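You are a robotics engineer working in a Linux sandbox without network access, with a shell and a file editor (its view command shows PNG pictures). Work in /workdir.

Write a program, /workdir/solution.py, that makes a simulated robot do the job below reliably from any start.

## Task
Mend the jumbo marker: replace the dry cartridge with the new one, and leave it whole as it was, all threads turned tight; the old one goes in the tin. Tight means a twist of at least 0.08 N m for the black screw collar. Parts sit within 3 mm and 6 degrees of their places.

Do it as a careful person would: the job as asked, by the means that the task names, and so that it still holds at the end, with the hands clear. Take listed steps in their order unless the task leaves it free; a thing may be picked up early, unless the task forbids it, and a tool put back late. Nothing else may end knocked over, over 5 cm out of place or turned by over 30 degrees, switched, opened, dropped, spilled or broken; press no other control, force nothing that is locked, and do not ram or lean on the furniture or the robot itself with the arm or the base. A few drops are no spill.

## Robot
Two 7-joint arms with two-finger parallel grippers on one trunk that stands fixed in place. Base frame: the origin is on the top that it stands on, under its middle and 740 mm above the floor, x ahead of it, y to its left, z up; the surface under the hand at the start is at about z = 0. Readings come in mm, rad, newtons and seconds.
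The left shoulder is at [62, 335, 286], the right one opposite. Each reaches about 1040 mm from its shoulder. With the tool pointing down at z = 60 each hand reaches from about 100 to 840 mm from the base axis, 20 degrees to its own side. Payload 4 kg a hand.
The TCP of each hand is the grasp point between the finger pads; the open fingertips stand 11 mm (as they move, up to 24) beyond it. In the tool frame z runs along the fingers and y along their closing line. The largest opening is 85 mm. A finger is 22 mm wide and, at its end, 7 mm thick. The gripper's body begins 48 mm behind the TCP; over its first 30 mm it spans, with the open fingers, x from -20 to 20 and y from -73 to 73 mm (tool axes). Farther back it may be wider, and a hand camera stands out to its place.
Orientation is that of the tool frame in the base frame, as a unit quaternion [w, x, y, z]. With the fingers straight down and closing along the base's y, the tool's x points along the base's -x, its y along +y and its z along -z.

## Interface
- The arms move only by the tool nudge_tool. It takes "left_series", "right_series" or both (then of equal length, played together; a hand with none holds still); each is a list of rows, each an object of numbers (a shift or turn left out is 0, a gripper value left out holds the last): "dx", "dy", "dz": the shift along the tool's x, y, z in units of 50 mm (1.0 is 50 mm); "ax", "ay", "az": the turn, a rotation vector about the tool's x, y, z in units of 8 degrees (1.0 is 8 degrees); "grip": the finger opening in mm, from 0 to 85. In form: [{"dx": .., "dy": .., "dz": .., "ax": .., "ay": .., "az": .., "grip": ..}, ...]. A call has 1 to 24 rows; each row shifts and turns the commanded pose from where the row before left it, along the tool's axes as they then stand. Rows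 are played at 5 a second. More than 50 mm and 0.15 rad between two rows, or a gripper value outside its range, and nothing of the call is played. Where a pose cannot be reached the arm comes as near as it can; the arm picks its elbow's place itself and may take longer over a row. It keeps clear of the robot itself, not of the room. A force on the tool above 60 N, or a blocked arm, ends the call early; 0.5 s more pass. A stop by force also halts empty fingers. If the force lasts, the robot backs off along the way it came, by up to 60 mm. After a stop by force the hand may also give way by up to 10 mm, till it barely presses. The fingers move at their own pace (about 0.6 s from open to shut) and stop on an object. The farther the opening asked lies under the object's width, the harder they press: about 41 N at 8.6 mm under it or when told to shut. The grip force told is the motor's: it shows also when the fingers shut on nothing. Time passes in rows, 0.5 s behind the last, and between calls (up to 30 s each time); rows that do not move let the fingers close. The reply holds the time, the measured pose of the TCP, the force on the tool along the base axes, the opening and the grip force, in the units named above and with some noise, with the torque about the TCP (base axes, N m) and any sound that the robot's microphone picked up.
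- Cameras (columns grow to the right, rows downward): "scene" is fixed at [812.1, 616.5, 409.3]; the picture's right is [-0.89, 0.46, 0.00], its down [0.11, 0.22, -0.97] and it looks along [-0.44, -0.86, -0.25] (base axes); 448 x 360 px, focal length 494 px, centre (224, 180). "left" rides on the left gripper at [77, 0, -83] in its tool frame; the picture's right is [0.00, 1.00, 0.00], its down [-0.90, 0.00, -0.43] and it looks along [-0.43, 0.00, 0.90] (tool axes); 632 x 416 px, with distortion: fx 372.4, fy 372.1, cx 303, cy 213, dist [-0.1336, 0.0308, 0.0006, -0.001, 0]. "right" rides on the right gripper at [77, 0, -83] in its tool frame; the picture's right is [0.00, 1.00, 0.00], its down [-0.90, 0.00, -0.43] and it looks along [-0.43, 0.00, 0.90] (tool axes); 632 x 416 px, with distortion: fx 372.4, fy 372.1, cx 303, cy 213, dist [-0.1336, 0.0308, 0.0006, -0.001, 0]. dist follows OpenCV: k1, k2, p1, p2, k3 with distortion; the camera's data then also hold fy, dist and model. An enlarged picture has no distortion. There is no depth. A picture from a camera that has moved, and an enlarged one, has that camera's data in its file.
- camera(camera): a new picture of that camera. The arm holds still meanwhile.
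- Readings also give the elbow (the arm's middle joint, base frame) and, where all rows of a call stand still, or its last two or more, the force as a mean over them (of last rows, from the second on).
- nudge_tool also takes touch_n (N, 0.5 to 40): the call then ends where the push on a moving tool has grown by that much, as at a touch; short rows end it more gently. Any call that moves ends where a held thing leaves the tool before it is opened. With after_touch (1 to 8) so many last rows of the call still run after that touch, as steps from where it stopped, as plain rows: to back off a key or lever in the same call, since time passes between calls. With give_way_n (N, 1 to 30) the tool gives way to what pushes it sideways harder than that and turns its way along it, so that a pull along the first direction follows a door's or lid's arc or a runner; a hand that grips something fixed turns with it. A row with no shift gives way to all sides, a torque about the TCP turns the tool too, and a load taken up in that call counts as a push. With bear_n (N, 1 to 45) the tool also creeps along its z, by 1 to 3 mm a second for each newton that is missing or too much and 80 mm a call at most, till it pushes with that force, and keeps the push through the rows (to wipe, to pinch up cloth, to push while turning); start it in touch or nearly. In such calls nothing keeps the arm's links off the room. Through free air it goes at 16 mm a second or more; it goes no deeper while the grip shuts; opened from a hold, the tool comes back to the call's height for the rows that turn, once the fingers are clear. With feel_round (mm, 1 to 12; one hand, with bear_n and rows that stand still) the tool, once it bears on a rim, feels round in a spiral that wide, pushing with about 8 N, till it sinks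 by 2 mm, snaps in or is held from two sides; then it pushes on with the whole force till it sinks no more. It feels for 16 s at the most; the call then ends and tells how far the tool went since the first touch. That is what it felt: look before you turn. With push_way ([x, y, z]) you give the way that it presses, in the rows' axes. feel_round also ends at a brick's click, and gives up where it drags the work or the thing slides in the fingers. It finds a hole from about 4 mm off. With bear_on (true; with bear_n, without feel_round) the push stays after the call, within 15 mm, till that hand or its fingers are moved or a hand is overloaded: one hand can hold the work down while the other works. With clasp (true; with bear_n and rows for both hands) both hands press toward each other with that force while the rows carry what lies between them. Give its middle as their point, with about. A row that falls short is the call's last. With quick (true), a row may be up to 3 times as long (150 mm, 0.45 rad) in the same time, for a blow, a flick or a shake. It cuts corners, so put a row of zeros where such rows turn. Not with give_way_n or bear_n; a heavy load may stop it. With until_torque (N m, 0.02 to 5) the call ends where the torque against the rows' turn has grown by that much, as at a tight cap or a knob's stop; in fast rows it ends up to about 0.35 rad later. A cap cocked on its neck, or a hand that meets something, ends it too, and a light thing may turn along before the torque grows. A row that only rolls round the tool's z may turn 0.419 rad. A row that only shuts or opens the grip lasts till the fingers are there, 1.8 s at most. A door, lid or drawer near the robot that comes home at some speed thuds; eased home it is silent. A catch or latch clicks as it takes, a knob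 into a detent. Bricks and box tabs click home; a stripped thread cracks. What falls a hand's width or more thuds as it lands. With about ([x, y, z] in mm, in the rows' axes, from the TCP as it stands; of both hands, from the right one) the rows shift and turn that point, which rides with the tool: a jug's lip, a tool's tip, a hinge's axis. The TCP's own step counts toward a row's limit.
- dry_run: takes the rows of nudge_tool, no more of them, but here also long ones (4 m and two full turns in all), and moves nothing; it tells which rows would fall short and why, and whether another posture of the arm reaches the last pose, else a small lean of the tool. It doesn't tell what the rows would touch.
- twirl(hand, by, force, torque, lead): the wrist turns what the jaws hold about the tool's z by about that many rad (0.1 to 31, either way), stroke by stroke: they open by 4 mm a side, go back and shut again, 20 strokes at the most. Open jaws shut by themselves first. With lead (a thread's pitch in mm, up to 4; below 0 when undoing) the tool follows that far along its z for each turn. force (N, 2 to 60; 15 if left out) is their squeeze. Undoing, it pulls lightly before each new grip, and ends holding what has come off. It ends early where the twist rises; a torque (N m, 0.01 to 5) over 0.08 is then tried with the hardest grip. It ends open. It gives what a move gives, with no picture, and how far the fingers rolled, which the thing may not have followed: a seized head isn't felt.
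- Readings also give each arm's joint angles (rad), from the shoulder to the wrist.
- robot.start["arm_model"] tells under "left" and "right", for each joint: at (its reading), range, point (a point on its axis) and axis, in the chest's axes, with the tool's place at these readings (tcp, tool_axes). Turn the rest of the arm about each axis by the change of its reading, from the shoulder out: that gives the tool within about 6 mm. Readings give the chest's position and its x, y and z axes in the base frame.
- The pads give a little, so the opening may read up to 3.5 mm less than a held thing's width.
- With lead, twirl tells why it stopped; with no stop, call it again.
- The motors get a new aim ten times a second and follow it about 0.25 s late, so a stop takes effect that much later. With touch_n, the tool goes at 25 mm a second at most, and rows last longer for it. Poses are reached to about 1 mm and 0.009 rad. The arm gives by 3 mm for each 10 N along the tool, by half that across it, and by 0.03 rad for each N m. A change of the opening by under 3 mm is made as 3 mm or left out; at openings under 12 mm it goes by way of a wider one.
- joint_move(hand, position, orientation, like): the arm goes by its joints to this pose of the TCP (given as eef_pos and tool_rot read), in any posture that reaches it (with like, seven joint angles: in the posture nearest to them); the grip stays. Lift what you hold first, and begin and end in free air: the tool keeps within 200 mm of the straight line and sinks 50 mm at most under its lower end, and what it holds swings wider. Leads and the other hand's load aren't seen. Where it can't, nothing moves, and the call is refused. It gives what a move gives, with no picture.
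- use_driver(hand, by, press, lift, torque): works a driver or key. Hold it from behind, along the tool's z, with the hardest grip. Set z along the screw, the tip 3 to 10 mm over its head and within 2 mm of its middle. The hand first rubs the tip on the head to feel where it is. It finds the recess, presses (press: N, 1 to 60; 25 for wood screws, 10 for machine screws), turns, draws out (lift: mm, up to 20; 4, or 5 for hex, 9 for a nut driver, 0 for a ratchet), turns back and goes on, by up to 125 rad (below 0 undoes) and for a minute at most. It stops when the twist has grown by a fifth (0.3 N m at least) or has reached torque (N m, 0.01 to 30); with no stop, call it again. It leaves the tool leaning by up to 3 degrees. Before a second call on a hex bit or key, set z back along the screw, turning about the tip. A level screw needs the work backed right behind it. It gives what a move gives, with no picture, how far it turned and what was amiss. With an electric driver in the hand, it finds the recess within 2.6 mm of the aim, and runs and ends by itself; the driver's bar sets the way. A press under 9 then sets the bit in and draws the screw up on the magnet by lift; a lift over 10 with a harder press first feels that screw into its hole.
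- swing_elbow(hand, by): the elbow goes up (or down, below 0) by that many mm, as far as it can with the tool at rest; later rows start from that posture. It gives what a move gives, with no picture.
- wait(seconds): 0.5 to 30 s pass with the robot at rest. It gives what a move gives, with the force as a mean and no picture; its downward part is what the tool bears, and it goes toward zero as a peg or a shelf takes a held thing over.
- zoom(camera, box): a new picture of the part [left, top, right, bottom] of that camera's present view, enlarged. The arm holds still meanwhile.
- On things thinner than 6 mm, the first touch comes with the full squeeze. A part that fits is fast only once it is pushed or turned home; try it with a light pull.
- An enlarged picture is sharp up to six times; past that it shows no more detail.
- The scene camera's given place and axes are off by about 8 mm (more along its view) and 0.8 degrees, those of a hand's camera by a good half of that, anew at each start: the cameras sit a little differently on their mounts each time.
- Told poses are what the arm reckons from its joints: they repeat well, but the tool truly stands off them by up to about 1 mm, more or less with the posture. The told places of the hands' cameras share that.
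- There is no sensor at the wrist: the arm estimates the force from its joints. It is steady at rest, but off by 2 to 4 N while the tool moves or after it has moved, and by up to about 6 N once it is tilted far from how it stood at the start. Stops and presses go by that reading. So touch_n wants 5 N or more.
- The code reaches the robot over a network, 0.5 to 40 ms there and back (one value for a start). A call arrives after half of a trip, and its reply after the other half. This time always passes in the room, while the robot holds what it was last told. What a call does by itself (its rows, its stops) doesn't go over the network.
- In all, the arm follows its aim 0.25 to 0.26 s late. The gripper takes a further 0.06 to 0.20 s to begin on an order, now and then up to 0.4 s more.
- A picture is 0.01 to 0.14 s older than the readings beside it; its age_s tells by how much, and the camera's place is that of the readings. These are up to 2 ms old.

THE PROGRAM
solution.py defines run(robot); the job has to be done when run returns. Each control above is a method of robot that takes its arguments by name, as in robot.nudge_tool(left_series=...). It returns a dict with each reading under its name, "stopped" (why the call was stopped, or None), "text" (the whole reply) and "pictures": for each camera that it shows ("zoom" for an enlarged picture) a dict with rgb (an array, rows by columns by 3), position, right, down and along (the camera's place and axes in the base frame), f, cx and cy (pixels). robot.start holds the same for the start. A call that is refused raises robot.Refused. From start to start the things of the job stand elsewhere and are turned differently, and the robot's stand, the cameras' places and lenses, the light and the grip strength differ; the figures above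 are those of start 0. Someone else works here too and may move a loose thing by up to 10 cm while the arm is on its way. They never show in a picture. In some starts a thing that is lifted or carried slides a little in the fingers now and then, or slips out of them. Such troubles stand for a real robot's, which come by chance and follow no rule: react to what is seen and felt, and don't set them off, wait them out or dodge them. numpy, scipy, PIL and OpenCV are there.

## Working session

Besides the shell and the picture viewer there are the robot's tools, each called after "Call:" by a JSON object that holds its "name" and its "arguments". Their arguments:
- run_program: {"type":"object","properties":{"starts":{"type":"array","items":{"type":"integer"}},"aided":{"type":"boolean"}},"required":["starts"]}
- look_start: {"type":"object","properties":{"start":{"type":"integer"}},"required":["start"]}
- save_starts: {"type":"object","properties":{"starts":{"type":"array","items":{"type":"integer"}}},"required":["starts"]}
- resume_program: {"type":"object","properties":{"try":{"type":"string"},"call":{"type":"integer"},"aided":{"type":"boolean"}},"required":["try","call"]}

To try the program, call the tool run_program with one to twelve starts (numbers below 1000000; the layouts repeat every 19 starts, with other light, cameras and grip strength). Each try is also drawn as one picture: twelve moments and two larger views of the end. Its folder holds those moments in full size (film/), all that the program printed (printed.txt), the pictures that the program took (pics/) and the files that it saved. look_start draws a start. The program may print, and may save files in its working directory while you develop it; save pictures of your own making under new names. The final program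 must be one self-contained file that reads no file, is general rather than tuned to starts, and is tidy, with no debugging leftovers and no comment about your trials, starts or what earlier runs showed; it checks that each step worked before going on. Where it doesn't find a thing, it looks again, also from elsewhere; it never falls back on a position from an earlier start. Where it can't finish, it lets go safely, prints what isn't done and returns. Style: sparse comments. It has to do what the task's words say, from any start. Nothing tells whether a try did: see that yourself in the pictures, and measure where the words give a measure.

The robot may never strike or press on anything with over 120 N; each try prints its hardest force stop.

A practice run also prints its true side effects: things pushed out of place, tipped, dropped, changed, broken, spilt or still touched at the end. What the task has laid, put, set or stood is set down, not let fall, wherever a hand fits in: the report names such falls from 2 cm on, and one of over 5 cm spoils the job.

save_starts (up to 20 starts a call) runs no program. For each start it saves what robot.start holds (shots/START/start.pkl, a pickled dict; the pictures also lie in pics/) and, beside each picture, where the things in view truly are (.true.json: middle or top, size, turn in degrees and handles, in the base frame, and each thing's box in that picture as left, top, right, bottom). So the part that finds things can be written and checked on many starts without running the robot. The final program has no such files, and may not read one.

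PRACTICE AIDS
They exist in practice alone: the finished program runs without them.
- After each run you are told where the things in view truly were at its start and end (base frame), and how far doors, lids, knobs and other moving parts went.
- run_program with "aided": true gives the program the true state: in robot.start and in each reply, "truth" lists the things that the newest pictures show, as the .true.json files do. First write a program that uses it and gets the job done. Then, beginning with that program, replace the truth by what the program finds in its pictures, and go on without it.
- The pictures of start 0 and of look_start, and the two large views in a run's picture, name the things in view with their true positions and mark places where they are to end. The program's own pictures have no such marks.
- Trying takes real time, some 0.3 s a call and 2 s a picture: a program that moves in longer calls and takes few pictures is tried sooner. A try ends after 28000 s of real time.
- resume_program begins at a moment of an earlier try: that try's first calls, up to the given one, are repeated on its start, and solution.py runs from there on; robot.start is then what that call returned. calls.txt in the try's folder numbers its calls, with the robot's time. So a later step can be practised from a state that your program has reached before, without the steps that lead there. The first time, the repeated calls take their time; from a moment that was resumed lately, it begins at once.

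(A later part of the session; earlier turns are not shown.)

```bash
cd /workdir && cat src/e_job.py; cat dev/wrap.py dev/inject.py dev/q1.py dev/brief.sh
```

```text
# ---------------------------------------------------------------- the job

def headings_near(az):
    return sorted(range(-15, 330, 30), key=lambda other: abs(other - az))


def opening_for(part):
    return 2 * part.radius + 16


class Job(Bench):
    """Its steps tell whether they are done, and can be taken up again from wherever they ended."""

    def persist(self, step, part):
        for _ in range(TRIES):
            try:
                if step(part):
                    return
            except Lost as lost:
                print('lost', part.name, lost.args[0])  # dev
                self.recover(part, lost.args[0])
        raise Trouble(f'the {part.name} would not go where it should')

    def recover(self, part, near):
        known = self.loose.pop(part, None)
        if not known and np.hypot(*(near - self.post)[:2]) < 40:
            with suppress(Lost):
                self.sight(part)
                return
        self.search(self.right if part is DRY else self.left, part, near)

    # ------------------------------------------------------------ picking up

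    def take(self, arm, part, pose, grasp):
        self.travel(arm, *grasp[:3], grip=grasp.opening)
        arm.go(at(grasp.place, min(part.points(pose)[:, 2].max() + 32, TRAVEL)), within=1)
        if arm.lower(grasp.place[2], 8, step=5) and arm.position[2] > grasp.place[2] + 3:
            raise Lost(pose.middle)
        arm.go(grasp.place, within=0.8)
        arm.grip(part.shut)
        if not arm.grips:
            arm.grip(grasp.opening)
            raise Lost(pose.middle)
        closing = arm.axes[:, 1]
        across = pose.axis @ closing
        axis = unit(pose.axis - across * closing) if abs(across) < 0.7 else np.sign(across) * closing
        arm.hold(part, Pose(pose.middle - (pose.middle - arm.position) @ closing * closing, axis))
        self.loose.pop(part, None)

    def grasps(self, arm, part, pose, slanted=False):
        """Ways to take a loose part; slanted, such that a lying one can be stood up by a quarter turn of the wrist."""
        openings = opening_for(part), 2 * part.radius + 7
        if abs(pose.axis[2]) > 0.7:
            return [Grasp(pose.middle + UP * part.grasp, az, 0, opening) for opening in openings for az in headings_near(arm.az)]
        az = azimuth(pose.axis)
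        if slanted:
            ways = [(min(part.grasp, part.length / 2 - 3.5), az, -45, opening) for opening in openings]
        else:
            spare = part.length / 2 - 12
            ways = [(along, az + turn, lean, opening) for along, lean in ((0, 0), (spare, 0), (-spare, 0), (0, -30), (0, 30))
                    for opening in openings for turn in (0, 180)]
            ways += [(0, az + turn, lean, part.length + 10) for lean in (0, -30) for turn in (90, 270) if part.length < 70]
        grasps = []
        for along, az, lean, opening in ways:
            place = pose.middle + along * pose.axis
            floor = max(self.level(pose.middle), place[2] - part.radius - 2)
            grasps.append(Grasp(at(place, floor + 1.5 + finger_depth(2 * part.radius, lean)), wrist_az(az), lean, opening))
        return grasps

    def refind(self, arm, part):
        """Checks that a loose part is still where it was."""
        last = self.loose[part]
        self.travel(arm, last.middle, lean=0, grip=85)
        floor = self.level(last.middle) + 1 if last.axis[2] > 0.7 else -np.inf
        pose, match = locate([arm.cover(arm.look())], part, [last], (6, 6, 0.3, 0.5, 0.5, 10), 9, floor)
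        print('refind', part.name, pose.middle - last.middle, match)  # dev
        if match < 0.4:
            raise Lost(last.middle)
        self.loose[part] = pose
        return pose

    def pick(self, arm, part, upright=False):
        """Picks up a loose part, if need be so that it can be held upright. Tells whether there was room for that."""
        pose = self.refind(arm, part)
        if upright and pose.axis[2] < -0.7:
            return False
        grasp = self.plan(arm, part, self.grasps(arm, part, pose, upright))
        if not grasp and self.steady:
            self.withdraw_right()
            return self.pick(arm, part, upright)
        if not grasp:
            return False
        self.take(arm, part, pose, grasp)
        arm.shift(UP * 25, step=6)
        return True

    def draw(self, part):
        """Takes a part off the marker with the left hand. Tells whether it came."""
        left = self.left
        for _ in range(3):
            pose = self.sight(part)
            if part is COLLAR:
                return self.unscrew(pose)
            shortfall = max(0, DRY.rim + 25 - pose.middle[2] - part.grasp)
            self.take(left, part, pose, Grasp(pose.middle + UP * (part.grasp + shortfall), FRONT, 0, opening_for(part)))
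            if shortfall < 5 and not left.shift(UP * (part.rim + 15 + part.length / 2 - pose.middle[2]), step=3.5):
                return True
            # A cartridge that sits low is first pulled up by its end, and then taken afresh.
            if shortfall >= 5:
                left.shift(UP * 35, step=4)
            left.grip(opening_for(part))
        return False

    def unscrew(self, pose):
        left = self.left
        place = pose.middle + UP * COLLAR.grasp
        self.travel(left, place, -15)
        for stroke in range(8):
            left.go(place, -15, step=20, within=0.5 if stroke == 0 else 2)
            left.grip(0)
            if not left.grips:
                break
            left.shift(UP * 1.7, 285)
            place = at(place, min(place[2] + 1.7, COLLAR.seat + COLLAR.grasp + 7))
            if stroke >= 3:
                left.hold(COLLAR, Pose(left.position - UP * COLLAR.grasp, UP))
                if not left.shift(UP * 20, step=3, touch_n=8):
                    left.shift(UP * 35, step=10)
                    return True
            left.grip(45)
        left.grip(50)
        return False

    # ------------------------------------------------------------ putting down

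    def resting(self, arm, spot, az, lean):
        """The grasp in which the held part, or else the fingers, rest on the spot."""
        axes = frame(az, lean)
        depth = max(-(arm.part.points(arm.in_hand) @ axes[2]).min(), finger_depth(arm.width, lean))
        return Grasp(at(spot - axes @ arm.in_hand.middle, self.level(spot) + depth), az, lean, arm.width + 14)

    def lay(self, arm, grasp):
        """Lets go of the held part once it rests as planned. Tells whether it did."""
        part = arm.part
        self.travel(arm, *grasp[:3])
        arm.go(grasp.place + UP * 32)
        if not arm.lower(grasp.place[2] - 12) or arm.position[2] > grasp.place[2] + 11:
            arm.rise(TRAVEL)
            return False
        self.loose[part] = arm.load
        arm.grip(grasp.opening)
        arm.shift(UP * 25, step=8)
        return True

    def lay_aside(self, arm):
        """Lays the held part on a free spot, its top to the left if it can; one that is upside down is tipped over."""
        axis = arm.in_hand.axis
        lean = -60 if (frame(0) @ axis)[2] < -0.7 else 0 if abs(axis[1]) > 0.7 or axis[2] < -0.9 else np.clip(self.upright_lean(arm) - 90, -60, 30)
        own = azimuth(frame(0, lean) @ axis)
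        grasp = self.plan(arm, arm.part, [self.resting(arm, self.on_board(spot), wrist_az(self.yaw + way - own), lean)
                                          for way in (90, 0, 180, 270) for spot in TURNING])
        return bool(grasp) and self.lay(arm, grasp)

    @staticmethod
    def upright_lean(arm):
        """The lean at which the held part stands upright."""
        lean = np.degrees(np.arctan2(-arm.in_hand.axis[0], -arm.in_hand.axis[2]))
        return next((near for near in (0, arm.lean) if abs(lean - near) < 2), lean)

    def insert(self, goal, rim, az):
        """Lowers the held part upright past rim, and lets go when its middle is at goal. Tells whether it got there."""
        left, part = self.left, self.left.part

        def aim(height, offset):
            lean, foot = self.upright_lean(left), left.in_hand.middle - left.in_hand.axis * part.length / 2
            return at(goal + offset, height) - frame(az, lean) @ foot, az, lean

        self.travel(left, *aim(0, 0))
        self.inspect()
        for offset in [0] + [heading(way) for way in (0, 180, 90, 270)]:
            place, _, lean = aim(rim + 5, offset)
            left.go(at(place, min(place[2] + 12, left.goal[2]) if left.goal[2] > place[2] else place[2]), az, lean, within=1)
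            left.lower(place[2], step=4)
            if np.hypot(*(goal - self.post)[:2]) < 20 or part is NIB:
                self.inspect(from_side=self.steady and np.hypot(*(goal - self.post)[:2]) < 20)
                left.go(*aim(rim + 5, offset), within=0.4)
            left.lower(aim(goal[2] - part.length / 2 - 8, offset)[0][2], part.push, step=2)
            if left.load.middle[2] > goal[2] + 3.5:
                self.inspect()
            if left.load.middle[2] < goal[2] + 3.5:
                left.grip(opening_for(part))
                left.shift(UP * 25, step=8)
                return True
            left.shift(UP * max(2, place[2] + 5 - left.goal[2]), step=5)
        return False

    def park(self, part):
        """Stands the held part on the mat, or the nib in its hole."""
        left = self.left
        spots = [self.nib_hole] if part is NIB else [self.on_board(spot) for spot in PARKING]
        for spot in spots:
            grasp = self.plan(left, part, [self.resting(left, spot, az, self.upright_lean(left)) for az in headings_near(left.az)])
            level = self.level(spot)
            goal = at(spot, level + part.length / 2 - (10 if part is NIB else 0))
            if grasp and self.insert(goal, level, grasp.az):
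                self.loose[part] = Pose(goal, UP)
                return True
        return self.lay_aside(left)

    # ------------------------------------------------------------ seating

    def press(self, part):
        """Presses a part home with the shut fingertips. Tells whether it is home."""
        left = self.left
        home = part.seat + part.length / 2 + fingertip(0)
        for force in (8, 12) if part is NIB else (30, 40, 40):
            pose = self.sight(part)
            lift = pose.middle[2] - part.seat
            if lift < 1.5 and (part is not CAP or 'snap' in self.link.heard):
                return True
            left.grip(0)
            left.go(at(pose.middle, home + lift + 8), within=0.8)
            left.lower(home - 18, force, step=1.5)
            left.shift(UP * 15, step=5)
        return self.sight(part).middle[2] < part.seat + 1.5

    def screw(self):
        """Turns the collar down and tight. Tells whether it is."""
        left = self.left
        pose = self.sight(COLLAR)
        strokes = int(np.clip((pose.middle[2] - COLLAR.seat - 0.8) / 1.6, 0, 3))
        self.travel(left, pose.middle, 285)
        left.go(pose.middle + UP * COLLAR.grasp, step=20, within=0.5)
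        for stroke in range(strokes):
            left.shift(UP * 0, 285)
            left.grip(0)
            stopped = left.shift(-UP * (2.4 if stroke == 0 else 1.6), -5, until_torque=0.5)
            left.grip(45)
            if stopped:
                break
        left.shift(UP * 0, 200)
        tight = False
        for _ in range(6):
            reply = self.link.call('twirl', hand='left', by=8.0, force=15, torque=0.2, lead=2)
            left.sync()
            tight = reply['fingers rolled'] < 0.2 and 'torque asked' in reply['text']
            if tight:
                break
        left.grip(50)
        return self.sight(COLLAR).middle[2] < COLLAR.seat + 1.2 and tight

    # ------------------------------------------------------------ the steps

    def remove(self, part):
        left = self.left
        if part in self.loose:
            # It was dropped, and may stay where it is unless the right hand needs the room.
            if min(beside(box, self.loose[part].middle) for box in self.right_hand()) > 30 or part is NIB:
                return True
            return self.pick(left, part) and self.lay_aside(left)
        return bool(left.part or self.draw(part)) and self.park(part)

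    def hand_over(self):
        left, right = self.left, self.right
        self.travel(left, self.axis, FRONT)
        self.inspect()
        self.release_barrel()
        place = at(left.load.middle, left.position[2] - DRY.grasp)
        right.go(place - 70 * TOWARD, lean=-90)
        self.inspect()
        right.go(place - 6 * TOWARD, step=15, within=1)
        right.grip(0)
        if not right.grips:
            raise Trouble('the right hand missed the dry cartridge')
        pose = left.load
        left.grip(45)
        right.hold(DRY, pose)
        left.shift(UP * 60)

    def discard(self, part):
        right = self.right
        if part in self.loose:
            if not self.pick(right, part):
                raise Trouble(f'the {part.name} lies where it cannot be taken')
        elif not right.part:
            if not self.draw(part):
                return False
            self.hand_over()
        right.rise(200)
        right.go(at(self.tin.place, 220), lean=0)
        for height in 130, 130, 130:
            before = self.tin.place
            self.find_tin(before)
            if right.position[2] < 135 and np.linalg.norm(self.tin.place - before) < 10:
                break
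            right.go(at(self.tin.place, max(height, right.goal[2] if np.linalg.norm(self.tin.place - before) > 40 else 0)))
        ways = sorted((wrist_az(self.tin.yaw + turn + askew) for turn in (0, 180) for askew in (0, -20, 20)), key=lambda az: abs(az - right.az))
        lean = np.clip(wrap(2 * (self.upright_lean(right) - 90)) / 2, -45, 45)
        grasp = self.plan(right, part, [self.resting(right, self.tin.place, az, lean) for az in ways])
        if not grasp or not self.lay(right, grasp):
            return False
        right.rise(TRAVEL, grip=85)
        self.find_tin(self.tin.place)
        pose = self.loose[part]
        if beside(self.tin, part.points(pose)).max() > 0:
            raise Lost(pose.middle)
        return True

    def install(self, part):
        left = self.left
        if part in self.loose and not self.pick(left, part, upright=True):
            if not (self.pick(left, part) and self.lay_aside(left)):
                raise Trouble(f'the {part.name} lies where it cannot be taken')
            self.loose[part] = self.examine(left, part, self.loose[part].middle + UP * 300, self.loose[part].middle, azimuth(self.loose[part].axis)) or self.loose[part]
            return False
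        self.hold_barrel()
        self.link.heard = ''
        if left.part and not self.insert(at(self.axis, part.seat + part.rest), part.rim, FRONT):
            self.lay_aside(left)
            return False
        if self.screw() if part is COLLAR else self.press(part):
            return True
        self.draw(part)
        return False

    def let_go(self):
        """Sets down what is held and takes both hands away."""
        for arm in self.link.arms:
            with suppress(Trouble, Lost, self.link.robot.Refused):
                if arm.part and not self.lay_aside(arm):
                    for _ in range(4):
                        if arm.lower(arm.goal[2] - 70):
                            break
            if arm is self.left or not self.steady:
                arm.grip(min(85, arm.width + 16))
                arm.rise(OUTLOOK)
        self.release_barrel()
        self.right.shift(20 * UP - 30 * TOWARD)


def run(robot):
    job = Job(robot)
    steps = [(f'take off the {part.name}', job.remove, part) for part in (CAP, COLLAR, NIB)]
    steps += [('lay the dry cartridge in the tin', job.discard, DRY)]
    steps += [(f'fit the {part.name}', job.install, part) for part in (NEW, NIB, COLLAR, CAP)]
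    try:
        job.survey()
        while steps:
            job.persist(*steps[0][1:])
            steps.pop(0)
    except (Trouble, robot.Refused) as trouble:
        print(f'Stopped: {trouble}. Not done: {", ".join(step[0] for step in steps)}.')
    job.let_go()


# ================================================================ dev wrapper
import traceback, builtins
np.set_printoptions(precision=2, suppress=True, linewidth=200)
_log = open('log.txt', 'w')
def _w(s):
    _log.write(s + '\n'); _log.flush()
def print(*a):
    _w('      ## ' + ' '.join(str(x) for x in a))
SHORT = {'cartridge': 'NEW', 'dry cartridge': 'DRY', 'felt nib': 'NIB', 'black screw collar': 'COL', 'jumbo marker cap': 'CAP', 'jumbo marker barrel': 'BAR', 'tin': 'TIN', 'refill work board': 'BOARD', 'jumbo marker leaflet': 'LEAF'}
class Logged:
    def __init__(s, robot):
        s.r = robot; s.Refused = robot.Refused; s.n = 0; s.T = {}; s.start = s.eat(dict(robot.start), 'start')
    def eat(s, rep, line):
        ch = []
        for t in rep.pop('truth', None) or []:
            if 'centre' in t:
                k = SHORT.get(t['name'], t['name']); v = (*[round(x) for x in t['centre']], round(t['yaw']), round(t['tilt']))
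                if s.T.get(k) != v: ch.append(f'{k}{v}'.replace(' ', ''))
                s.T[k] = v
        _w(line + ('   {' + ' '.join(ch) + '}' if ch else ''))
        return rep
    def __getattr__(s, name):
        def f(**kw):
            s.n += 1
            try: rep = dict(getattr(s.r, name)(**kw))
            except s.Refused as e:
                _w(f'{s.n} {name} REFUSED {e}'); raise
            h = kw.get('hand') or kw.get('camera') or ('left' if 'left_series' in kw else 'right')
            line = f"{s.n} {name[:3]} {h[0]}"
            if name not in ('camera', 'zoom', 'dry_run'):
                q = rep[h + '_tool_rot']; R = Rotation.from_quat([*q[1:], q[0]]).as_matrix(); az = azimuth(R[:, 1]) - 90
                lean = np.degrees(np.arctan2(R[:, 2] @ heading(az), -R[2, 2]))
                opts = ' '.join(f'{k[:5]}={v}' for k, v in kw.items() if k in ('touch_n', 'until_torque', 'bear_n', 'feel_round'))
                o = 'right' if h == 'left' else 'left'
                line += f" t{rep['clock']:.0f} {rep[h+'_eef_pos']} az{az:.1f} ln{lean:.1f} F{rep[h+'_force']} Tz{rep[h+'_ft_torque'][2]} w{rep[h+'_width']} g{rep[h+'_grasp_force']:.0f} oz{rep[o+'_eef_pos'][2]} oT{rep[o+'_ft_torque'][2]} {opts}".replace(', ', ',')
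                extra = [l for l in rep['text'].split('\n') if l and not l.startswith(('left_', 'right_', 'clock', 'chest', 'left joints allow', 'right joints allow', 'truth', 'Truth'))]
                if extra: line += ' >> ' + ' | '.join(extra)[:260]
            return s.eat(rep, line)
        return f
def dev_tin(job):
    t = job.link.robot.T['TIN']; return np.array([t[0], t[1], 0.]), t[3]
_run = run
def run(robot):
    try: _run(Logged(robot))
    except Exception:
        _w(traceback.format_exc()); builtins.print(traceback.format_exc()[-600:])


# dev: lets a part fall in mid-carry. PLAN maps a start's fingerprint index to (part, n-th long carrying move, share of the move)
import zlib
def inject(plans):
    global _run
    base = _run
    def go(robot):
        key = zlib.crc32(robot.start['pictures']['scene']['rgb'].tobytes()) % 997
        todo = list(plans(key)); print('inject', key, todo); count = {}
        play = Arm.play
        def rigged(self, rows, **o):
            way = sum(np.hypot(np.hypot(r.get('dx', 0), r.get('dy', 0)), r.get('dz', 0)) for r in rows) * 50
            flat = np.linalg.norm((sum(np.array([r.get(k, 0) for k in ('dx', 'dy', 'dz')]) for r in rows) * 50 @ self.aim.T)[:2])
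            if self.part and flat > 55:
                n = count[self.part.name] = count.get(self.part.name, 0) + 1
                for name, k, share in todo:
                    if self.part.name.startswith(name) and k == n:
                        rows = [dict(r) for r in rows]; rows[int(share * (len(rows) - 1))]['grip'] = self.width + 14; print('DROPPING', name)
            return play(self, rows, **o)
        Arm.play = rigged
        base(robot)
    _run = go
inject(lambda key: {346: [('cap', 1, .5)], 733: [('cap', 2, .4)], 499: [('collar', 1, .4)], 191: [('collar', 2, .5)], 28: [('nib', 1, .5)], 762: [('nib', 2, .5)], 543: [('dry', 1, .2)], 651: [('new', 2, .4)]}.get(key, []))
#!/bin/bash
# notes of a run with the call before each
awk '/^ +## /{ if (last!="") print "      ["n"]"; last=""; print; next } /^[0-9]+ /{n=$1; last=$0}' $1/log.txt | sed 's/array//g; s/Pose(middle=//; s/  */ /g' | awk '/^ \[[0-9]+\]$/{printf "%s",$0; next}{print}' | cut -c1-${2:-150}
```

```bash
cd /workdir && ls runs | tail -20 && sed -n '/^80 /,/^125 /p' runs/025_start4/log.txt | cut -c1-330
```

```text
021_start22
021_start27
021_start30
021_start33
021_start5
022_start1
023_start17
023_start2
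023_start22
024_start17
024_start2
024_start22
025_start1
025_start2
025_start3
025_start4
025_start5
025_start6
025_start7
025_start8
80 nud l t147 [556.3,139.7,52.6] az-75.0 ln0.0 F[-0.7,0.0,-0.2] Tz-0.02 w31.8 g39 oz81.7 oT0.16    {NIB(430,1,139,90,0) COL(556,140,47,-150,0) DRY(430,1,75,90,0) BAR(430,1,64,90,0)}
81 nud l t148 [556.4,138.7,40.8] az-75.0 ln0.0 F[0.0,1.3,0.0] Tz-0.03 w31.8 g39 oz81.6 oT0.15 touch=6.0   {NIB(430,1,138,90,0) COL(556,139,35,-150,0) DRY(430,1,74,90,0) BAR(430,1,63,90,0)}
82 nud l t150 [557.3,139.4,35.2] az-75.0 ln0.0 F[-1.0,1.8,0.2] Tz0.06 w31.8 g39 oz81.6 oT0.14 touch=6.0 >> stopped in row 7 (left hand): the force on the tool changed by as much as was asked; the commanded pose now lies on the row's line, as far along as the tool got   {COL(557,140,30,-150,0)}
83 nud l t150 [557.3,139.4,35.1] az-75.0 ln0.0 F[-0.9,1.5,-0.3] Tz0.06 w48.8 g0 oz81.6 oT0.14 
84 nud l t152 [556.7,138.9,60.7] az-75.2 ln0.0 F[-0.8,-0.4,0.1] Tz-0.04 w48.8 g0 oz81.6 oT0.14 
85 nud l t154 [557.2,139.0,209.2] az-75.2 ln0.0 F[1.3,1.4,-0.4] Tz-0.01 w48.8 g0 oz81.7 oT0.14 
86 nud l t160 [468.7,41.9,209.8] az-265.8 ln-0.0 F[-0.2,1.7,-0.9] Tz-0.06 w48.8 g0 oz81.6 oT0.14 
87 nud l t162 [431.6,1.0,209.9] az14.8 ln0.2 F[-1.4,-0.7,-0.2] Tz0.06 w48.8 g0 oz81.6 oT0.15 
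88 cam l
89 cam r
      ## sight nib [0.61 1.07 1.14] 0.9754098360655737
90 nud l t164 [431.5,1.4,209.5] az14.9 ln0.2 F[-1.2,-0.9,-0.6] Tz0.06 w28.1 g0 oz81.6 oT0.13 
91 nud l t164 [431.4,1.2,188.8] az14.9 ln0.2 F[-0.2,2.7,-0.6] Tz-0.02 w28.1 g0 oz81.6 oT0.14 
92 nud l t166 [431.8,1.9,157.2] az14.9 ln0.2 F[-0.5,1.8,0.1] Tz0.01 w28.1 g0 oz81.6 oT0.14 touch=8
93 nud l t167 [431.8,1.8,157.7] az14.9 ln0.2 F[-0.5,1.7,0.1] Tz0.01 w28.1 g0 oz81.6 oT0.14 
94 nud l t168 [431.8,1.8,157.7] az14.9 ln0.2 F[-0.6,1.7,0.2] Tz0.01 w11.5 g17 oz81.6 oT0.12 
95 nud l t170 [431.5,1.7,182.1] az14.9 ln0.2 F[0.4,0.9,-0.7] Tz-0.07 w11.5 g17 oz81.6 oT0.13    {NIB(430,1,163,90,0)}
96 dry l
97 nud l t171 [431.6,2.5,210.2] az14.9 ln0.2 F[-1.1,0.4,-0.1] Tz-0.03 w11.5 g17 oz81.6 oT0.12    {NIB(431,2,191,90,0)}
98 nud l t173 [478.5,169.7,209.8] az14.9 ln0.1 F[-0.1,1.0,-2.6] Tz-0.05 w11.5 g17 oz81.6 oT0.13    {NIB(477,169,190,90,0)}
99 cam l
      ## inspect nib [-0.04  0.05  0.01] [-0.71 -0.21] 1.0
100 nud l t175 [478.1,169.7,82.2] az14.9 ln0.1 F[-1.4,0.0,-0.3] Tz0.03 w11.5 g18 oz81.6 oT0.13    {NIB(477,169,63,90,0)}
101 nud l t176 [477.8,171.1,82.4] az14.9 ln0.1 F[-2.0,0.4,0.2] Tz-0.01 w11.5 g17 oz81.6 oT0.12    {NIB(476,170,63,90,0)}
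102 nud l t177 [478.4,171.1,69.8] az14.9 ln0.1 F[-1.3,0.8,-0.2] Tz-0.06 w11.5 g17 oz81.6 oT0.12 touch=6.0   {NIB(477,170,51,90,0)}
103 cam l
      ## inspect nib [-0.1   0.3  -0.32] [-0.73 -0.49] 1.0
104 nud l t178 [478.3,169.5,71.0] az14.9 ln0.1 F[-0.7,0.6,-1.2] Tz-0.04 w11.5 g17 oz81.6 oT0.12    {NIB(477,169,52,90,0)}
105 nud l t179 [477.7,170.2,70.8] az14.9 ln0.1 F[-1.8,0.6,-0.8] Tz0.03 w11.5 g17 oz81.6 oT0.14    {NIB(476,169,52,90,0)}
106 nud l t181 [478.0,170.2,56.2] az14.9 ln0.1 F[-1.6,0.7,1.1] Tz-0.05 w11.5 g18 oz81.6 oT0.11 touch=6.0 >> stopped in row 10 (left hand): the force on the tool changed by as much as was asked; the commanded pose now lies on the row's line, as far along as the tool got   {NIB(477,169,37,90,0)}
107 nud l t182 [478.1,170.2,56.1] az14.9 ln0.1 F[-1.3,0.6,0.6] Tz-0.05 w27.8 g0 oz81.6 oT0.14 
108 nud l t184 [477.4,170.1,81.7] az14.9 ln0.1 F[-1.1,0.1,-1.5] Tz-0.02 w27.8 g0 oz81.6 oT0.13 
109 nud l t186 [477.4,170.0,209.1] az14.9 ln0.1 F[0.3,-0.1,-0.2] Tz-0.1 w27.8 g0 oz81.7 oT0.13 
110 nud l t188 [431.9,2.1,209.9] az14.9 ln0.1 F[-0.8,1.5,-1.3] Tz-0.08 w49.6 g0 oz81.6 oT0.13 
111 cam l
112 cam r
      ## sight dry cartridge [0.63 0.97 0.51] 0.7718120805369127
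113 nud l t189 [432.0,2.1,209.9] az14.9 ln0.1 F[-0.6,1.5,-1.3] Tz-0.09 w35.5 g0 oz81.6 oT0.14 
114 nud l t190 [431.8,2.3,162.1] az14.9 ln0.1 F[-1.9,0.9,-0.3] Tz0.04 w35.5 g0 oz81.7 oT0.12 
115 nud l t192 [432.1,1.7,137.6] az14.9 ln0.1 F[-1.5,0.9,-0.5] Tz-0.03 w35.5 g0 oz81.6 oT0.13 touch=8
116 nud l t192 [432.2,1.7,138.0] az14.9 ln0.1 F[-1.7,1.1,-0.6] Tz-0.02 w35.5 g0 oz81.6 oT0.13 
117 nud l t193 [432.2,1.7,138.0] az14.9 ln0.1 F[-1.6,1.0,-0.6] Tz-0.02 w35.5 g0 oz81.6 oT0.14 
118 nud l t194 [431.2,2.3,137.8] az14.9 ln0.1 F[-0.7,1.1,-0.5] Tz-0.1 w35.5 g0 oz81.6 oT0.14 
119 nud l t196 [431.2,1.6,137.9] az14.9 ln0.1 F[-0.1,1.4,0.0] Tz-0.04 w19.6 g39 oz81.6 oT0.03    {BAR(430,0,63,90,0)}
120 nud l t198 [429.7,1.8,164.4] az14.8 ln0.0 F[3.0,0.0,-14.8] Tz-0.11 w19.6 g39 oz88.5 oT0.26    {DRY(429,1,101,90,0) BAR(430,1,70,90,0)}
121 nud l t200 [430.2,1.8,160.6] az14.8 ln0.0 F[0.6,0.4,-0.5] Tz0.15 w36.3 g0 oz81.3 oT0.12    {DRY(429,1,94,90,0) BAR(430,1,63,90,0)}
122 nud l t201 [431.1,1.5,209.8] az14.8 ln0.0 F[-0.9,0.0,-1.4] Tz0.08 w36.3 g0 oz81.4 oT0.11    {DRY(430,1,94,90,0)}
123 nud l t202 [432.1,0.8,209.8] az14.8 ln0.0 F[-2.0,1.2,-1.6] Tz-0.01 w50.3 g0 oz81.4 oT0.11 
124 cam l
125 cam r
```

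```bash
cd /workdir && sed -n '/^200 /,/^260 /p' runs/025_start4/log.txt | cut -c1-330
```

```text
200 nud l t290 [432.0,0.9,153.9] az14.8 ln-0.1 F[0.8,-1.1,0.8] Tz-0.02 w0.0 g29 oz82.1 oT0.19 touch=30 >> stopped in row 24 (left hand): the force on the tool changed by as much as was asked; the commanded pose now lies on the row's line, as far along as the tool got   {NEW(431,0,74,94,0) NIB(477,169,37,90,0)}
201 nud l t291 [431.4,1.7,168.7] az14.8 ln-0.0 F[-0.3,0.4,-1.2] Tz-0.07 w0.0 g28 oz82.1 oT0.22    {BAR(431,0,63,90,0)}
202 nud l t292 [431.7,2.3,210.1] az14.8 ln-0.1 F[-0.3,2.5,-0.1] Tz0.0 w0.0 g29 oz82.1 oT0.21 
203 nud l t293 [432.0,1.9,210.3] az14.9 ln-0.5 F[0.5,-0.3,-1.0] Tz0.1 w50.3 g0 oz82.1 oT0.19 
204 cam l
205 cam r
      ## sight new cartridge [ 1.37  0.11 -0.28] 0.7718120805369127
206 nud l t295 [476.3,171.1,210.0] az14.8 ln-0.2 F[0.0,0.5,-1.8] Tz-0.03 w85.1 g0 oz82.1 oT0.2 
207 cam l
      ## refind nib [ 1.04 -0.35 -0.  ] 0.8
208 dry l
209 nud l t297 [477.7,170.0,210.1] az14.8 ln0.0 F[-1.0,1.8,-1.6] Tz-0.09 w28.1 g0 oz82.1 oT0.21 
210 nud l t298 [477.3,170.6,86.3] az14.8 ln-0.1 F[0.2,1.4,0.4] Tz0.06 w28.1 g0 oz82.1 oT0.2 
211 nud l t300 [477.7,170.2,56.0] az14.8 ln-0.1 F[-0.6,0.1,-1.1] Tz0.09 w28.1 g0 oz82.1 oT0.2 touch=8
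212 nud l t301 [477.6,170.2,55.7] az14.8 ln0.0 F[-0.8,0.2,-1.1] Tz0.07 w28.1 g0 oz82.1 oT0.21 
213 nud l t302 [477.6,170.2,55.7] az14.8 ln0.0 F[-0.7,0.3,-1.1] Tz0.08 w11.5 g17 oz82.1 oT0.2    {NIB(477,170,37,90,0)}
214 nud l t304 [478.1,170.5,80.6] az14.9 ln0.2 F[0.8,-1.6,-0.3] Tz0.05 w10.0 g0 oz82.1 oT0.2  >> stopped in row 5 (left hand): the held thing left the tool; the commanded pose is now the measured one   {NIB(477,170,44,90,2)}
      ## lost nib [478.1 170.5  80.6]
215 nud r t305 [433.0,-7.5,82.0] az-74.9 ln-79.9 F[2.7,-1.2,0.4] Tz0.2 w50.7 g0 oz80.5 oT0.04 
216 nud r t306 [451.2,-75.6,94.8] az-75.0 ln-79.8 F[1.3,1.2,1.2] Tz0.13 w50.7 g0 oz80.5 oT0.04 
217 nud l t307 [477.9,170.2,210.6] az14.9 ln0.2 F[0.3,0.8,-1.5] Tz0.04 w10.0 g1 oz94.1 oT0.12    {NIB(477,169,174,90,2)}
218 nud r t309 [450.6,-74.9,300.9] az-74.9 ln-79.8 F[1.3,0.2,0.4] Tz-0.1 w50.7 g0 oz209.7 oT0.03    {NIB(477,169,173,90,2)}
219 joi r t321 [380.5,-399.9,330.3] az-0.1 ln0.2 F[0.4,-0.8,0.4] Tz0.05 w50.7 g0 oz209.7 oT0.03 
220 dry l
221 nud l t322 [478.7,170.4,270.6] az14.9 ln0.2 F[0.6,0.8,-0.7] Tz0.07 w10.0 g1 oz330.2 oT0.04    {NIB(477,170,234,90,2)}
222 nud l t324 [478.7,170.4,270.1] az0.1 ln0.2 F[0.8,0.4,-1.3] Tz0.02 w84.7 g0 oz330.2 oT0.04  >> heard: thud   {NIB(483,167,37,170,1)}
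223 cam l
      ## spotted nib 0.43391964 [482.6 167.5  15. ] 0
224 dry l
225 nud l t326 [367.9,167.3,210.3] az0.1 ln0.3 F[-1.0,0.4,-1.1] Tz-0.06 w84.7 g0 oz330.2 oT0.05    {NIB(483,167,37,170,0)}
226 cam l
227 zoo l
228 dry l
229 nud l t329 [478.6,57.1,210.0] az-269.8 ln0.0 F[-0.2,0.4,0.8] Tz-0.03 w84.7 g0 oz330.2 oT0.05 
230 cam l
231 zoo l
      ## examined Pose(middle=array([484.05, 167.71,  38.24]), axis=array([-0.  ,  0.01,  1.  ])) 0.8074074074074075
232 dry l
233 nud l t330 [546.1,76.5,209.5] az-235.5 ln0.3 F[-1.6,1.0,-1.8] Tz-0.1 w84.7 g0 oz330.2 oT0.04 
234 cam l
235 zoo l
236 dry l
237 nud l t336 [422.1,258.2,210.2] az-55.5 ln0.1 F[-0.3,-0.2,-1.4] Tz-0.08 w84.7 g0 oz330.2 oT0.04 
238 cam l
239 zoo l
      ## votes [3.29 2.57] Pose(middle=array([484.1 , 167.66,  38.22]), axis=array([-0., -0.,  1.])) 0.7925925925925926
240 nud l t338 [484.4,167.6,210.2] az-55.7 ln0.0 F[0.3,2.3,0.3] Tz0.11 w84.7 g0 oz330.2 oT0.02 
241 cam l
      ## refind nib [-0.19  0.02 -0.  ] 1.0
242 dry l
243 nud l t340 [484.1,166.9,210.4] az-45.0 ln0.0 F[0.2,3.1,-1.6] Tz-0.07 w28.5 g0 oz330.2 oT0.03 
244 nud l t342 [483.7,168.2,88.6] az-45.0 ln0.0 F[-0.2,0.2,-0.8] Tz-0.07 w28.5 g0 oz330.2 oT0.01 
245 nud l t343 [483.8,167.5,56.7] az-45.0 ln-0.1 F[0.4,-0.6,-1.3] Tz0.04 w28.5 g0 oz330.2 oT0.02 touch=8
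246 nud l t344 [484.0,167.3,57.1] az-45.0 ln0.0 F[0.4,-0.7,-1.1] Tz0.05 w28.5 g0 oz330.2 oT0.02 
247 nud l t345 [484.3,166.7,58.2] az-45.0 ln0.0 F[-4.3,1.4,3.8] Tz0.09 w11.8 g7 oz330.2 oT0.01    {NEW(429,2,74,95,0) NIB(482,170,37,170,0) COL(555,142,30,-149,0) CAP(500,81,27,90,0) BOARD(459,3,22,90,0) BAR(429,2,63,91,0) TIN(460,-208,23,90,0)}
248 nud l t347 [483.4,167.8,83.1] az-45.0 ln0.0 F[0.0,-1.0,-1.6] Tz0.05 w10.4 g0 oz330.2 oT0.01    {NEW(429,3,74,95,0) NIB(481,171,37,170,0) COL(554,143,30,-149,0) CAP(498,82,27,91,0) BAR(428,4,63,91,0) BOARD(458,4,22,90,0) TIN(459,-208,23,90,0)}
      ## lost nib [483.4 167.8  83.1]
249 nud l t348 [483.7,167.3,209.5] az-45.0 ln0.1 F[-0.6,-0.5,-0.1] Tz-0.08 w10.4 g0 oz330.2 oT0.02 
250 joi r t349 [380.4,-399.7,330.2] az-0.1 ln0.2 F[0.0,1.1,-0.9] Tz0.04 w50.7 g0 oz209.3 oT-0.04 
251 dry l
252 nud l t350 [484.0,167.5,269.3] az-45.0 ln0.1 F[1.1,1.2,-2.1] Tz0.13 w10.4 g0 oz330.2 oT0.05 
253 nud l t355 [484.0,167.0,269.5] az-234.1 ln-0.2 F[-0.2,-0.2,0.4] Tz-0.07 w85.1 g0 oz330.2 oT0.04 
254 nud l t359 [484.2,167.5,268.9] az-0.1 ln0.1 F[-0.8,0.5,0.5] Tz0.06 w85.1 g0 oz330.2 oT0.03 
255 cam l
      ## spotted nib 0.42891318 [478.9 172.3  15. ] 0
256 dry l
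257 nud l t361 [364.8,171.3,209.4] az0.1 ln0.2 F[-0.6,0.1,-1.8] Tz0.12 w85.1 g0 oz330.2 oT0.04 
258 cam l
259 zoo l
260 dry l
```

```bash
cd /workdir && echo S6; sed -n '/^160 /,/^176 /p' runs/025_start6/log.txt | cut -c1-260; echo S8; sed -n '/^176 /,/^196 /p' runs/025_start8/log.txt | cut -c1-260; echo S7; sed -n '/^140 /,$p' runs/025_start7/log.txt | cut -c1-260 | head -90
```

```text
S6
160 nud l t234 [424.7,220.6,210.8] az14.8 ln0.1 F[0.4,-0.2,-1.0] Tz-0.1 w85.3 g0 oz210.4 oT0.04 
161 cam l
      ## refind new cartridge [-0.46  0.24 -0.  ] 0.8918918918918919
162 dry l
163 nud l t236 [424.3,220.8,210.7] az14.7 ln0.1 F[0.3,-0.1,-0.7] Tz-0.07 w36.4 g0 oz210.4 oT0.03 
164 nud l t237 [423.4,220.3,156.8] az14.7 ln0.0 F[-0.7,-0.5,-0.5] Tz0.0 w36.4 g0 oz210.4 oT0.03 
165 nud l t239 [423.9,220.8,117.4] az14.7 ln0.0 F[0.9,0.4,-0.5] Tz0.1 w36.4 g0 oz210.4 oT0.03 touch=8
166 nud l t240 [423.8,220.8,117.3] az14.7 ln0.1 F[0.9,0.4,-0.5] Tz0.1 w36.4 g0 oz210.4 oT0.03 
167 nud l t241 [423.8,220.8,117.4] az14.7 ln0.1 F[0.9,0.4,0.0] Tz0.12 w19.6 g40 oz210.4 oT0.04    {NEW(424,221,69,90,0)}
168 nud l t242 [423.9,221.0,142.2] az14.8 ln0.1 F[0.8,-1.0,-1.5] Tz-0.09 w19.6 g38 oz210.4 oT0.04    {NEW(424,221,94,90,0)}
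169 nud l t244 [423.8,220.4,271.3] az14.8 ln0.1 F[-1.2,-0.7,-2.3] Tz-0.05 w19.6 g39 oz210.3 oT0.04    {NEW(423,220,223,90,0)}
170 nud l t245 [490.9,250.6,270.2] az14.7 ln0.0 F[-0.5,-0.1,-0.9] Tz0.01 w19.6 g39 oz210.5 oT0.04    {NEW(491,251,222,90,0)}
171 nud r t246 [459.9,-157.5,300.5] az-68.1 ln-0.2 F[0.4,-0.1,-0.7] Tz0.14 w85.3 g0 oz270.4 oT0.03    {NEW(490,250,222,90,0)}
172 joint_move REFUSED it found no way there; nothing moved
      ## Stopped: it found no way there; nothing moved. Not done: fit the new cartridge, fit the nib, fit the collar, fit the cap.
173 dry l
174 nud l t248 [369.8,140.7,245.1] az89.6 ln-0.0 F[0.7,-0.6,-1.0] Tz0.0 w19.6 g39 oz300.3 oT0.21    {NEW(370,140,197,165,0)}
175 nud l t250 [370.2,140.8,144.9] az89.6 ln-0.0 F[1.7,-1.1,-1.5] Tz-0.01 w19.6 g38 oz300.5 oT0.21    {NEW(370,140,97,165,0)}
176 nud l t253 [370.3,141.5,113.3] az89.6 ln-0.0 F[0.1,0.0,0.6] Tz0.01 w19.6 g39 oz300.4 oT0.21 touch=6.0 >> stopped in row 13 (left hand): the force on the tool changed by as much as was asked; the commanded pose now lies on the row's line, as far along as th
S8
176 nud r t254 [464.9,-126.3,131.6] az-75.0 ln-79.9 F[0.4,-0.2,-3.4] Tz-0.06 w50.5 g0 oz270.9 oT-0.13 
177 nud r t255 [445.8,-58.3,92.8] az-74.9 ln-80.0 F[1.8,0.1,-2.6] Tz0.17 w50.5 g0 oz271.0 oT-0.13 
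178 nud r t256 [433.2,-8.6,82.2] az-75.1 ln-80.0 F[1.4,1.2,-3.6] Tz0.18 w50.5 g0 oz271.0 oT-0.13 
179 nud r t257 [432.9,-8.5,82.3] az-75.0 ln-79.9 F[1.2,1.0,-3.9] Tz0.14 w50.5 g0 oz271.0 oT-0.13 
180 nud r t258 [432.3,-7.1,82.1] az-75.0 ln-79.9 F[1.4,0.9,-4.0] Tz0.2 w50.5 g0 oz271.0 oT-0.12 
181 nud r t259 [432.2,-7.1,82.0] az-75.0 ln-79.9 F[1.3,0.8,-3.8] Tz0.21 w28.7 g39 oz271.0 oT-0.13 
      ## DROPPING new
182 nud l t261 [432.2,0.4,245.0] az14.9 ln0.2 F[-0.3,-1.6,1.6] Tz-0.19 w33.7 g0 oz82.0 oT0.19  >> heard: thud   {NEW(460,101,65,105,0)}
      ## lost new cartridge [432.2   0.4 245. ]
183 nud l t263 [431.4,-0.1,209.4] az15.1 ln-0.2 F[-0.7,-1.2,2.0] Tz-0.14 w50.5 g0 oz82.0 oT0.19 
184 cam l
185 cam r
      ## sight new cartridge [-0.5   0.78  9.77] 0.15432098765432098
186 nud l t266 [431.3,0.1,209.6] az75.2 ln-0.3 F[-1.2,-1.0,0.3] Tz-0.2 w50.5 g0 oz82.0 oT0.21 
187 cam l
188 cam r
      ## sight new cartridge [ 0.69  0.24 10.05] 0.13414634146341464
189 nud r t267 [432.2,-7.2,81.9] az-75.0 ln-79.9 F[1.4,0.9,-3.9] Tz0.23 w50.8 g0 oz209.6 oT-0.19 
190 nud r t269 [450.1,-73.7,92.5] az-75.1 ln-80.0 F[2.2,-0.5,-2.9] Tz0.13 w50.8 g0 oz209.5 oT-0.2 
191 nud r t270 [450.5,-74.1,295.7] az-75.1 ln-79.6 F[3.6,1.7,-17.2] Tz0.13 w50.5 g0 oz219.2 oT-0.44 
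192 joint_move REFUSED it found no way there; nothing moved
      ## Stopped: it found no way there; nothing moved. Not done: fit the new cartridge, fit the nib, fit the collar, fit the cap.
193 nud l t272 [432.8,-3.7,222.3] az74.6 ln-3.4 F[-0.2,-1.2,1.0] Tz-0.22 w66.3 g0 oz298.9 oT0.22  >> left hand out of reach, approached as far as the arm can: row 1 (row 1: the arm can't take that pose from this posture; short by 0.0 mm and 0.052 rad)
194 nud l t273 [430.5,4.1,269.8] az74.6 ln-3.4 F[-1.3,-1.3,0.8] Tz-0.2 w66.3 g0 oz298.8 oT0.22 
195 nud r t274 [449.3,-73.8,298.8] az-75.0 ln-79.9 F[2.5,1.2,-2.5] Tz0.22 w66.7 g0 oz269.5 oT-0.2 
196 nud r t275 [457.6,-103.2,319.9] az-75.0 ln-79.8 F[0.2,1.2,-4.2] Tz-0.18 w66.7 g0 oz269.5 oT-0.23 
S7
140 nud l t209 [480.9,-1.7,149.4] az14.8 ln0.1 F[0.4,-0.3,1.1] Tz-0.08 w35.6 g0 oz81.4 oT-0.02 
141 nud l t210 [481.0,-1.4,149.5] az14.8 ln0.1 F[0.5,0.1,0.7] Tz-0.12 w19.6 g33 oz81.4 oT0.1    {DRY(481,-1,102,90,0)}
142 nud l t215 [480.7,-2.0,235.4] az14.7 ln-0.1 F[1.0,-0.1,-0.5] Tz-0.17 w19.6 g32 oz81.4 oT-0.07    {DRY(480,-2,188,90,0)}
143 nud l t216 [481.6,-1.1,248.6] az14.7 ln-0.1 F[1.1,0.0,0.0] Tz-0.1 w19.6 g32 oz81.4 oT-0.05    {DRY(481,-1,201,90,0)}
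144 nud l t216 [482.3,-1.7,248.6] az14.7 ln-0.1 F[0.7,-0.2,0.2] Tz-0.14 w19.6 g33 oz81.4 oT-0.07    {DRY(482,-1,201,90,0)}
145 nud l t217 [480.7,-1.5,244.9] az15.1 ln0.3 F[1.5,-1.0,-0.4] Tz-0.05 w19.6 g33 oz81.4 oT-0.06    {DRY(480,-1,197,90,1)}
146 cam l   {DRY(481,-1,197,90,1)}
      ## inspect dry cartridge [-0.03  0.17  0.74] [-0.39 -0.41] 0.675
147 nud r t218 [482.4,-7.9,81.4] az-75.1 ln-80.0 F[-0.7,-1.9,-0.4] Tz-0.06 w49.6 g0 oz245.0 oT0.0    {DRY(481,-1,198,90,0)}
148 nud r t220 [501.1,-76.0,93.5] az-75.0 ln-79.9 F[0.5,0.2,-1.2] Tz0.1 w49.6 g0 oz245.1 oT0.0 
149 nud r t221 [500.5,-67.9,196.9] az-75.0 ln-90.0 F[0.0,-1.1,-2.7] Tz-0.07 w49.6 g0 oz245.0 oT0.0    {DRY(481,-1,197,90,0)}
150 cam l   {DRY(481,-1,198,90,0)}
      ## inspect dry cartridge [ 0.1  -0.12 -0.19] [-0.04 -0.08] 0.6782178217821783
151 nud r t222 [483.7,-6.3,196.2] az-74.9 ln-89.9 F[-1.8,-2.5,0.1] Tz-0.32 w49.6 g0 oz245.0 oT0.0 
152 nud r t223 [483.7,-6.5,196.6] az-74.9 ln-89.9 F[-1.6,-2.8,0.0] Tz-0.31 w49.6 g0 oz245.1 oT-0.01 
153 nud r t224 [482.7,-6.3,197.4] az-75.0 ln-90.0 F[-1.9,-1.7,-1.7] Tz-0.31 w49.6 g0 oz245.1 oT-0.02 
154 nud r t225 [482.6,-6.3,197.4] az-74.9 ln-89.9 F[-1.4,-2.3,-1.8] Tz-0.13 w19.6 g32 oz245.0 oT-0.14 
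155 nud l t227 [481.2,-0.4,247.0] az15.1 ln0.2 F[0.4,-0.5,0.5] Tz-0.12 w45.6 g0 oz196.9 oT-0.16    {DRY(481,-1,197,90,0)}
156 nud l t228 [480.7,-1.1,301.8] az15.1 ln0.1 F[0.3,0.0,-0.9] Tz-0.01 w45.6 g0 oz196.9 oT-0.15 
157 nud r t229 [482.9,-6.4,199.2] az-75.0 ln-90.0 F[0.2,-2.6,-0.5] Tz-0.04 w19.6 g32 oz301.5 oT-0.01    {DRY(481,-1,199,90,0)}
      ## DROPPING dry
158 nud r t232 [511.2,-203.4,219.8] az-75.0 ln-0.1 F[1.0,0.4,0.9] Tz0.06 w34.0 g0 oz301.3 oT-0.04  >> heard: thud   {DRY(433,-92,19,61,90)}
      ## lost dry cartridge [ 511.2 -203.4  219.8]
159 nud r t233 [510.7,-203.3,300.3] az-75.0 ln0.1 F[0.0,0.6,-0.2] Tz-0.07 w34.0 g0 oz301.4 oT-0.03 
160 joi r t246 [380.1,-399.9,330.4] az0.0 ln0.0 F[0.5,0.1,-0.7] Tz-0.05 w34.0 g0 oz301.5 oT-0.03 
161 nud l t247 [480.2,-1.0,330.2] az15.2 ln0.2 F[2.3,0.1,-0.6] Tz-0.16 w45.6 g0 oz330.5 oT-0.05 
162 nud l t250 [379.9,399.3,328.6] az15.2 ln0.3 F[1.5,-1.2,0.6] Tz-0.02 w45.6 g0 oz330.3 oT-0.05 
163 dry r
164 nud r t253 [511.5,-204.0,271.4] az0.0 ln0.0 F[-1.9,0.9,-0.7] Tz-0.04 w85.3 g0 oz328.3 oT-0.03 
165 cam r
      ## spotted dry cartridge 0.6434781 [430.7 -88.9  19. ] 152
166 dry r
167 nud r t255 [320.3,-89.8,211.6] az0.0 ln0.1 F[0.2,-1.7,0.5] Tz-0.01 w85.3 g0 oz328.4 oT-0.02 
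168 cam r
169 zoo r
170 dry r
171 nud r t258 [427.9,-197.9,210.5] az89.0 ln0.4 F[-0.4,-0.2,-0.9] Tz0.04 w85.3 g0 oz328.5 oT-0.02 
172 nud r t260 [429.1,-198.1,209.7] az88.9 ln0.0 F[-0.4,-0.9,0.0] Tz0.03 w85.3 g0 oz328.4 oT-0.03 
173 cam r
174 zoo r
      ## examined Pose(middle=array([431.59, -89.94,  19.48]), axis=array([ 0.87, -0.49,  0.01])) 0.8646288209606987
175 dry r
176 dry r
177 dry r
178 dry r
179 dry r
180 dry r
      ## votes [1.8  1.81] Pose(middle=array([434.65, -91.37,  18.94]), axis=array([-0.88,  0.48,  0.02])) 0.8445378151260504
181 nud r t261 [434.6,-88.9,211.3] az88.9 ln-0.1 F[-0.1,0.2,-2.4] Tz-0.2 w85.3 g0 oz328.4 oT-0.02 
182 nud r t263 [434.1,-90.5,209.9] az88.9 ln0.2 F[-1.0,1.4,-0.5] Tz-0.15 w85.3 g0 oz328.4 oT-0.03 
183 cam r
      ## refind dry cartridge [-2.54  0.37  0.1 ] 0.9739130434782609
184 dry r
185 dry r
186 dry r
187 dry r
188 dry r
189 dry r
190 dry r
191 dry r
192 dry r
193 dry r
194 dry r
195 dry r
196 dry r
197 dry r
      ## Stopped: the dry cartridge lies where it cannot be taken. Not done: lay the dry cartridge in the tin, fit the new cartridge, fit the nib, fit the collar, fit the cap.
198 nud l t264 [380.2,398.8,328.4] az15.2 ln0.2 F[1.6,-1.5,0.8] Tz-0.03 w61.6 g0 oz210.1 oT-0.15 
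199 nud r t265 [434.2,-90.6,210.1] az88.9 ln0.2 F[-0.9,1.4,-0.5] Tz-0.15 w85.3 g0 oz328.4 oT-0.04 
200 nud r t266 [433.0,-90.5,270.5] az88.9 ln0.3 F[-0.1,0.3,0.5] Tz-0.08 w85.3 g0 oz328.4 oT-0.04 
201 nud r t267 [434.3,-100.4,276.2] az88.4 ln0.3 F[-0.6,-0.4,-0.8] Tz-0.07 w85.3 g0 oz328.4 oT-0.04  >> right hand out of reach, approached as far as the arm can: row 1 (row 1: joint 6, 7 at its end (1 is at the shoulder); short by 25.0 mm and 0.0 rad)
```

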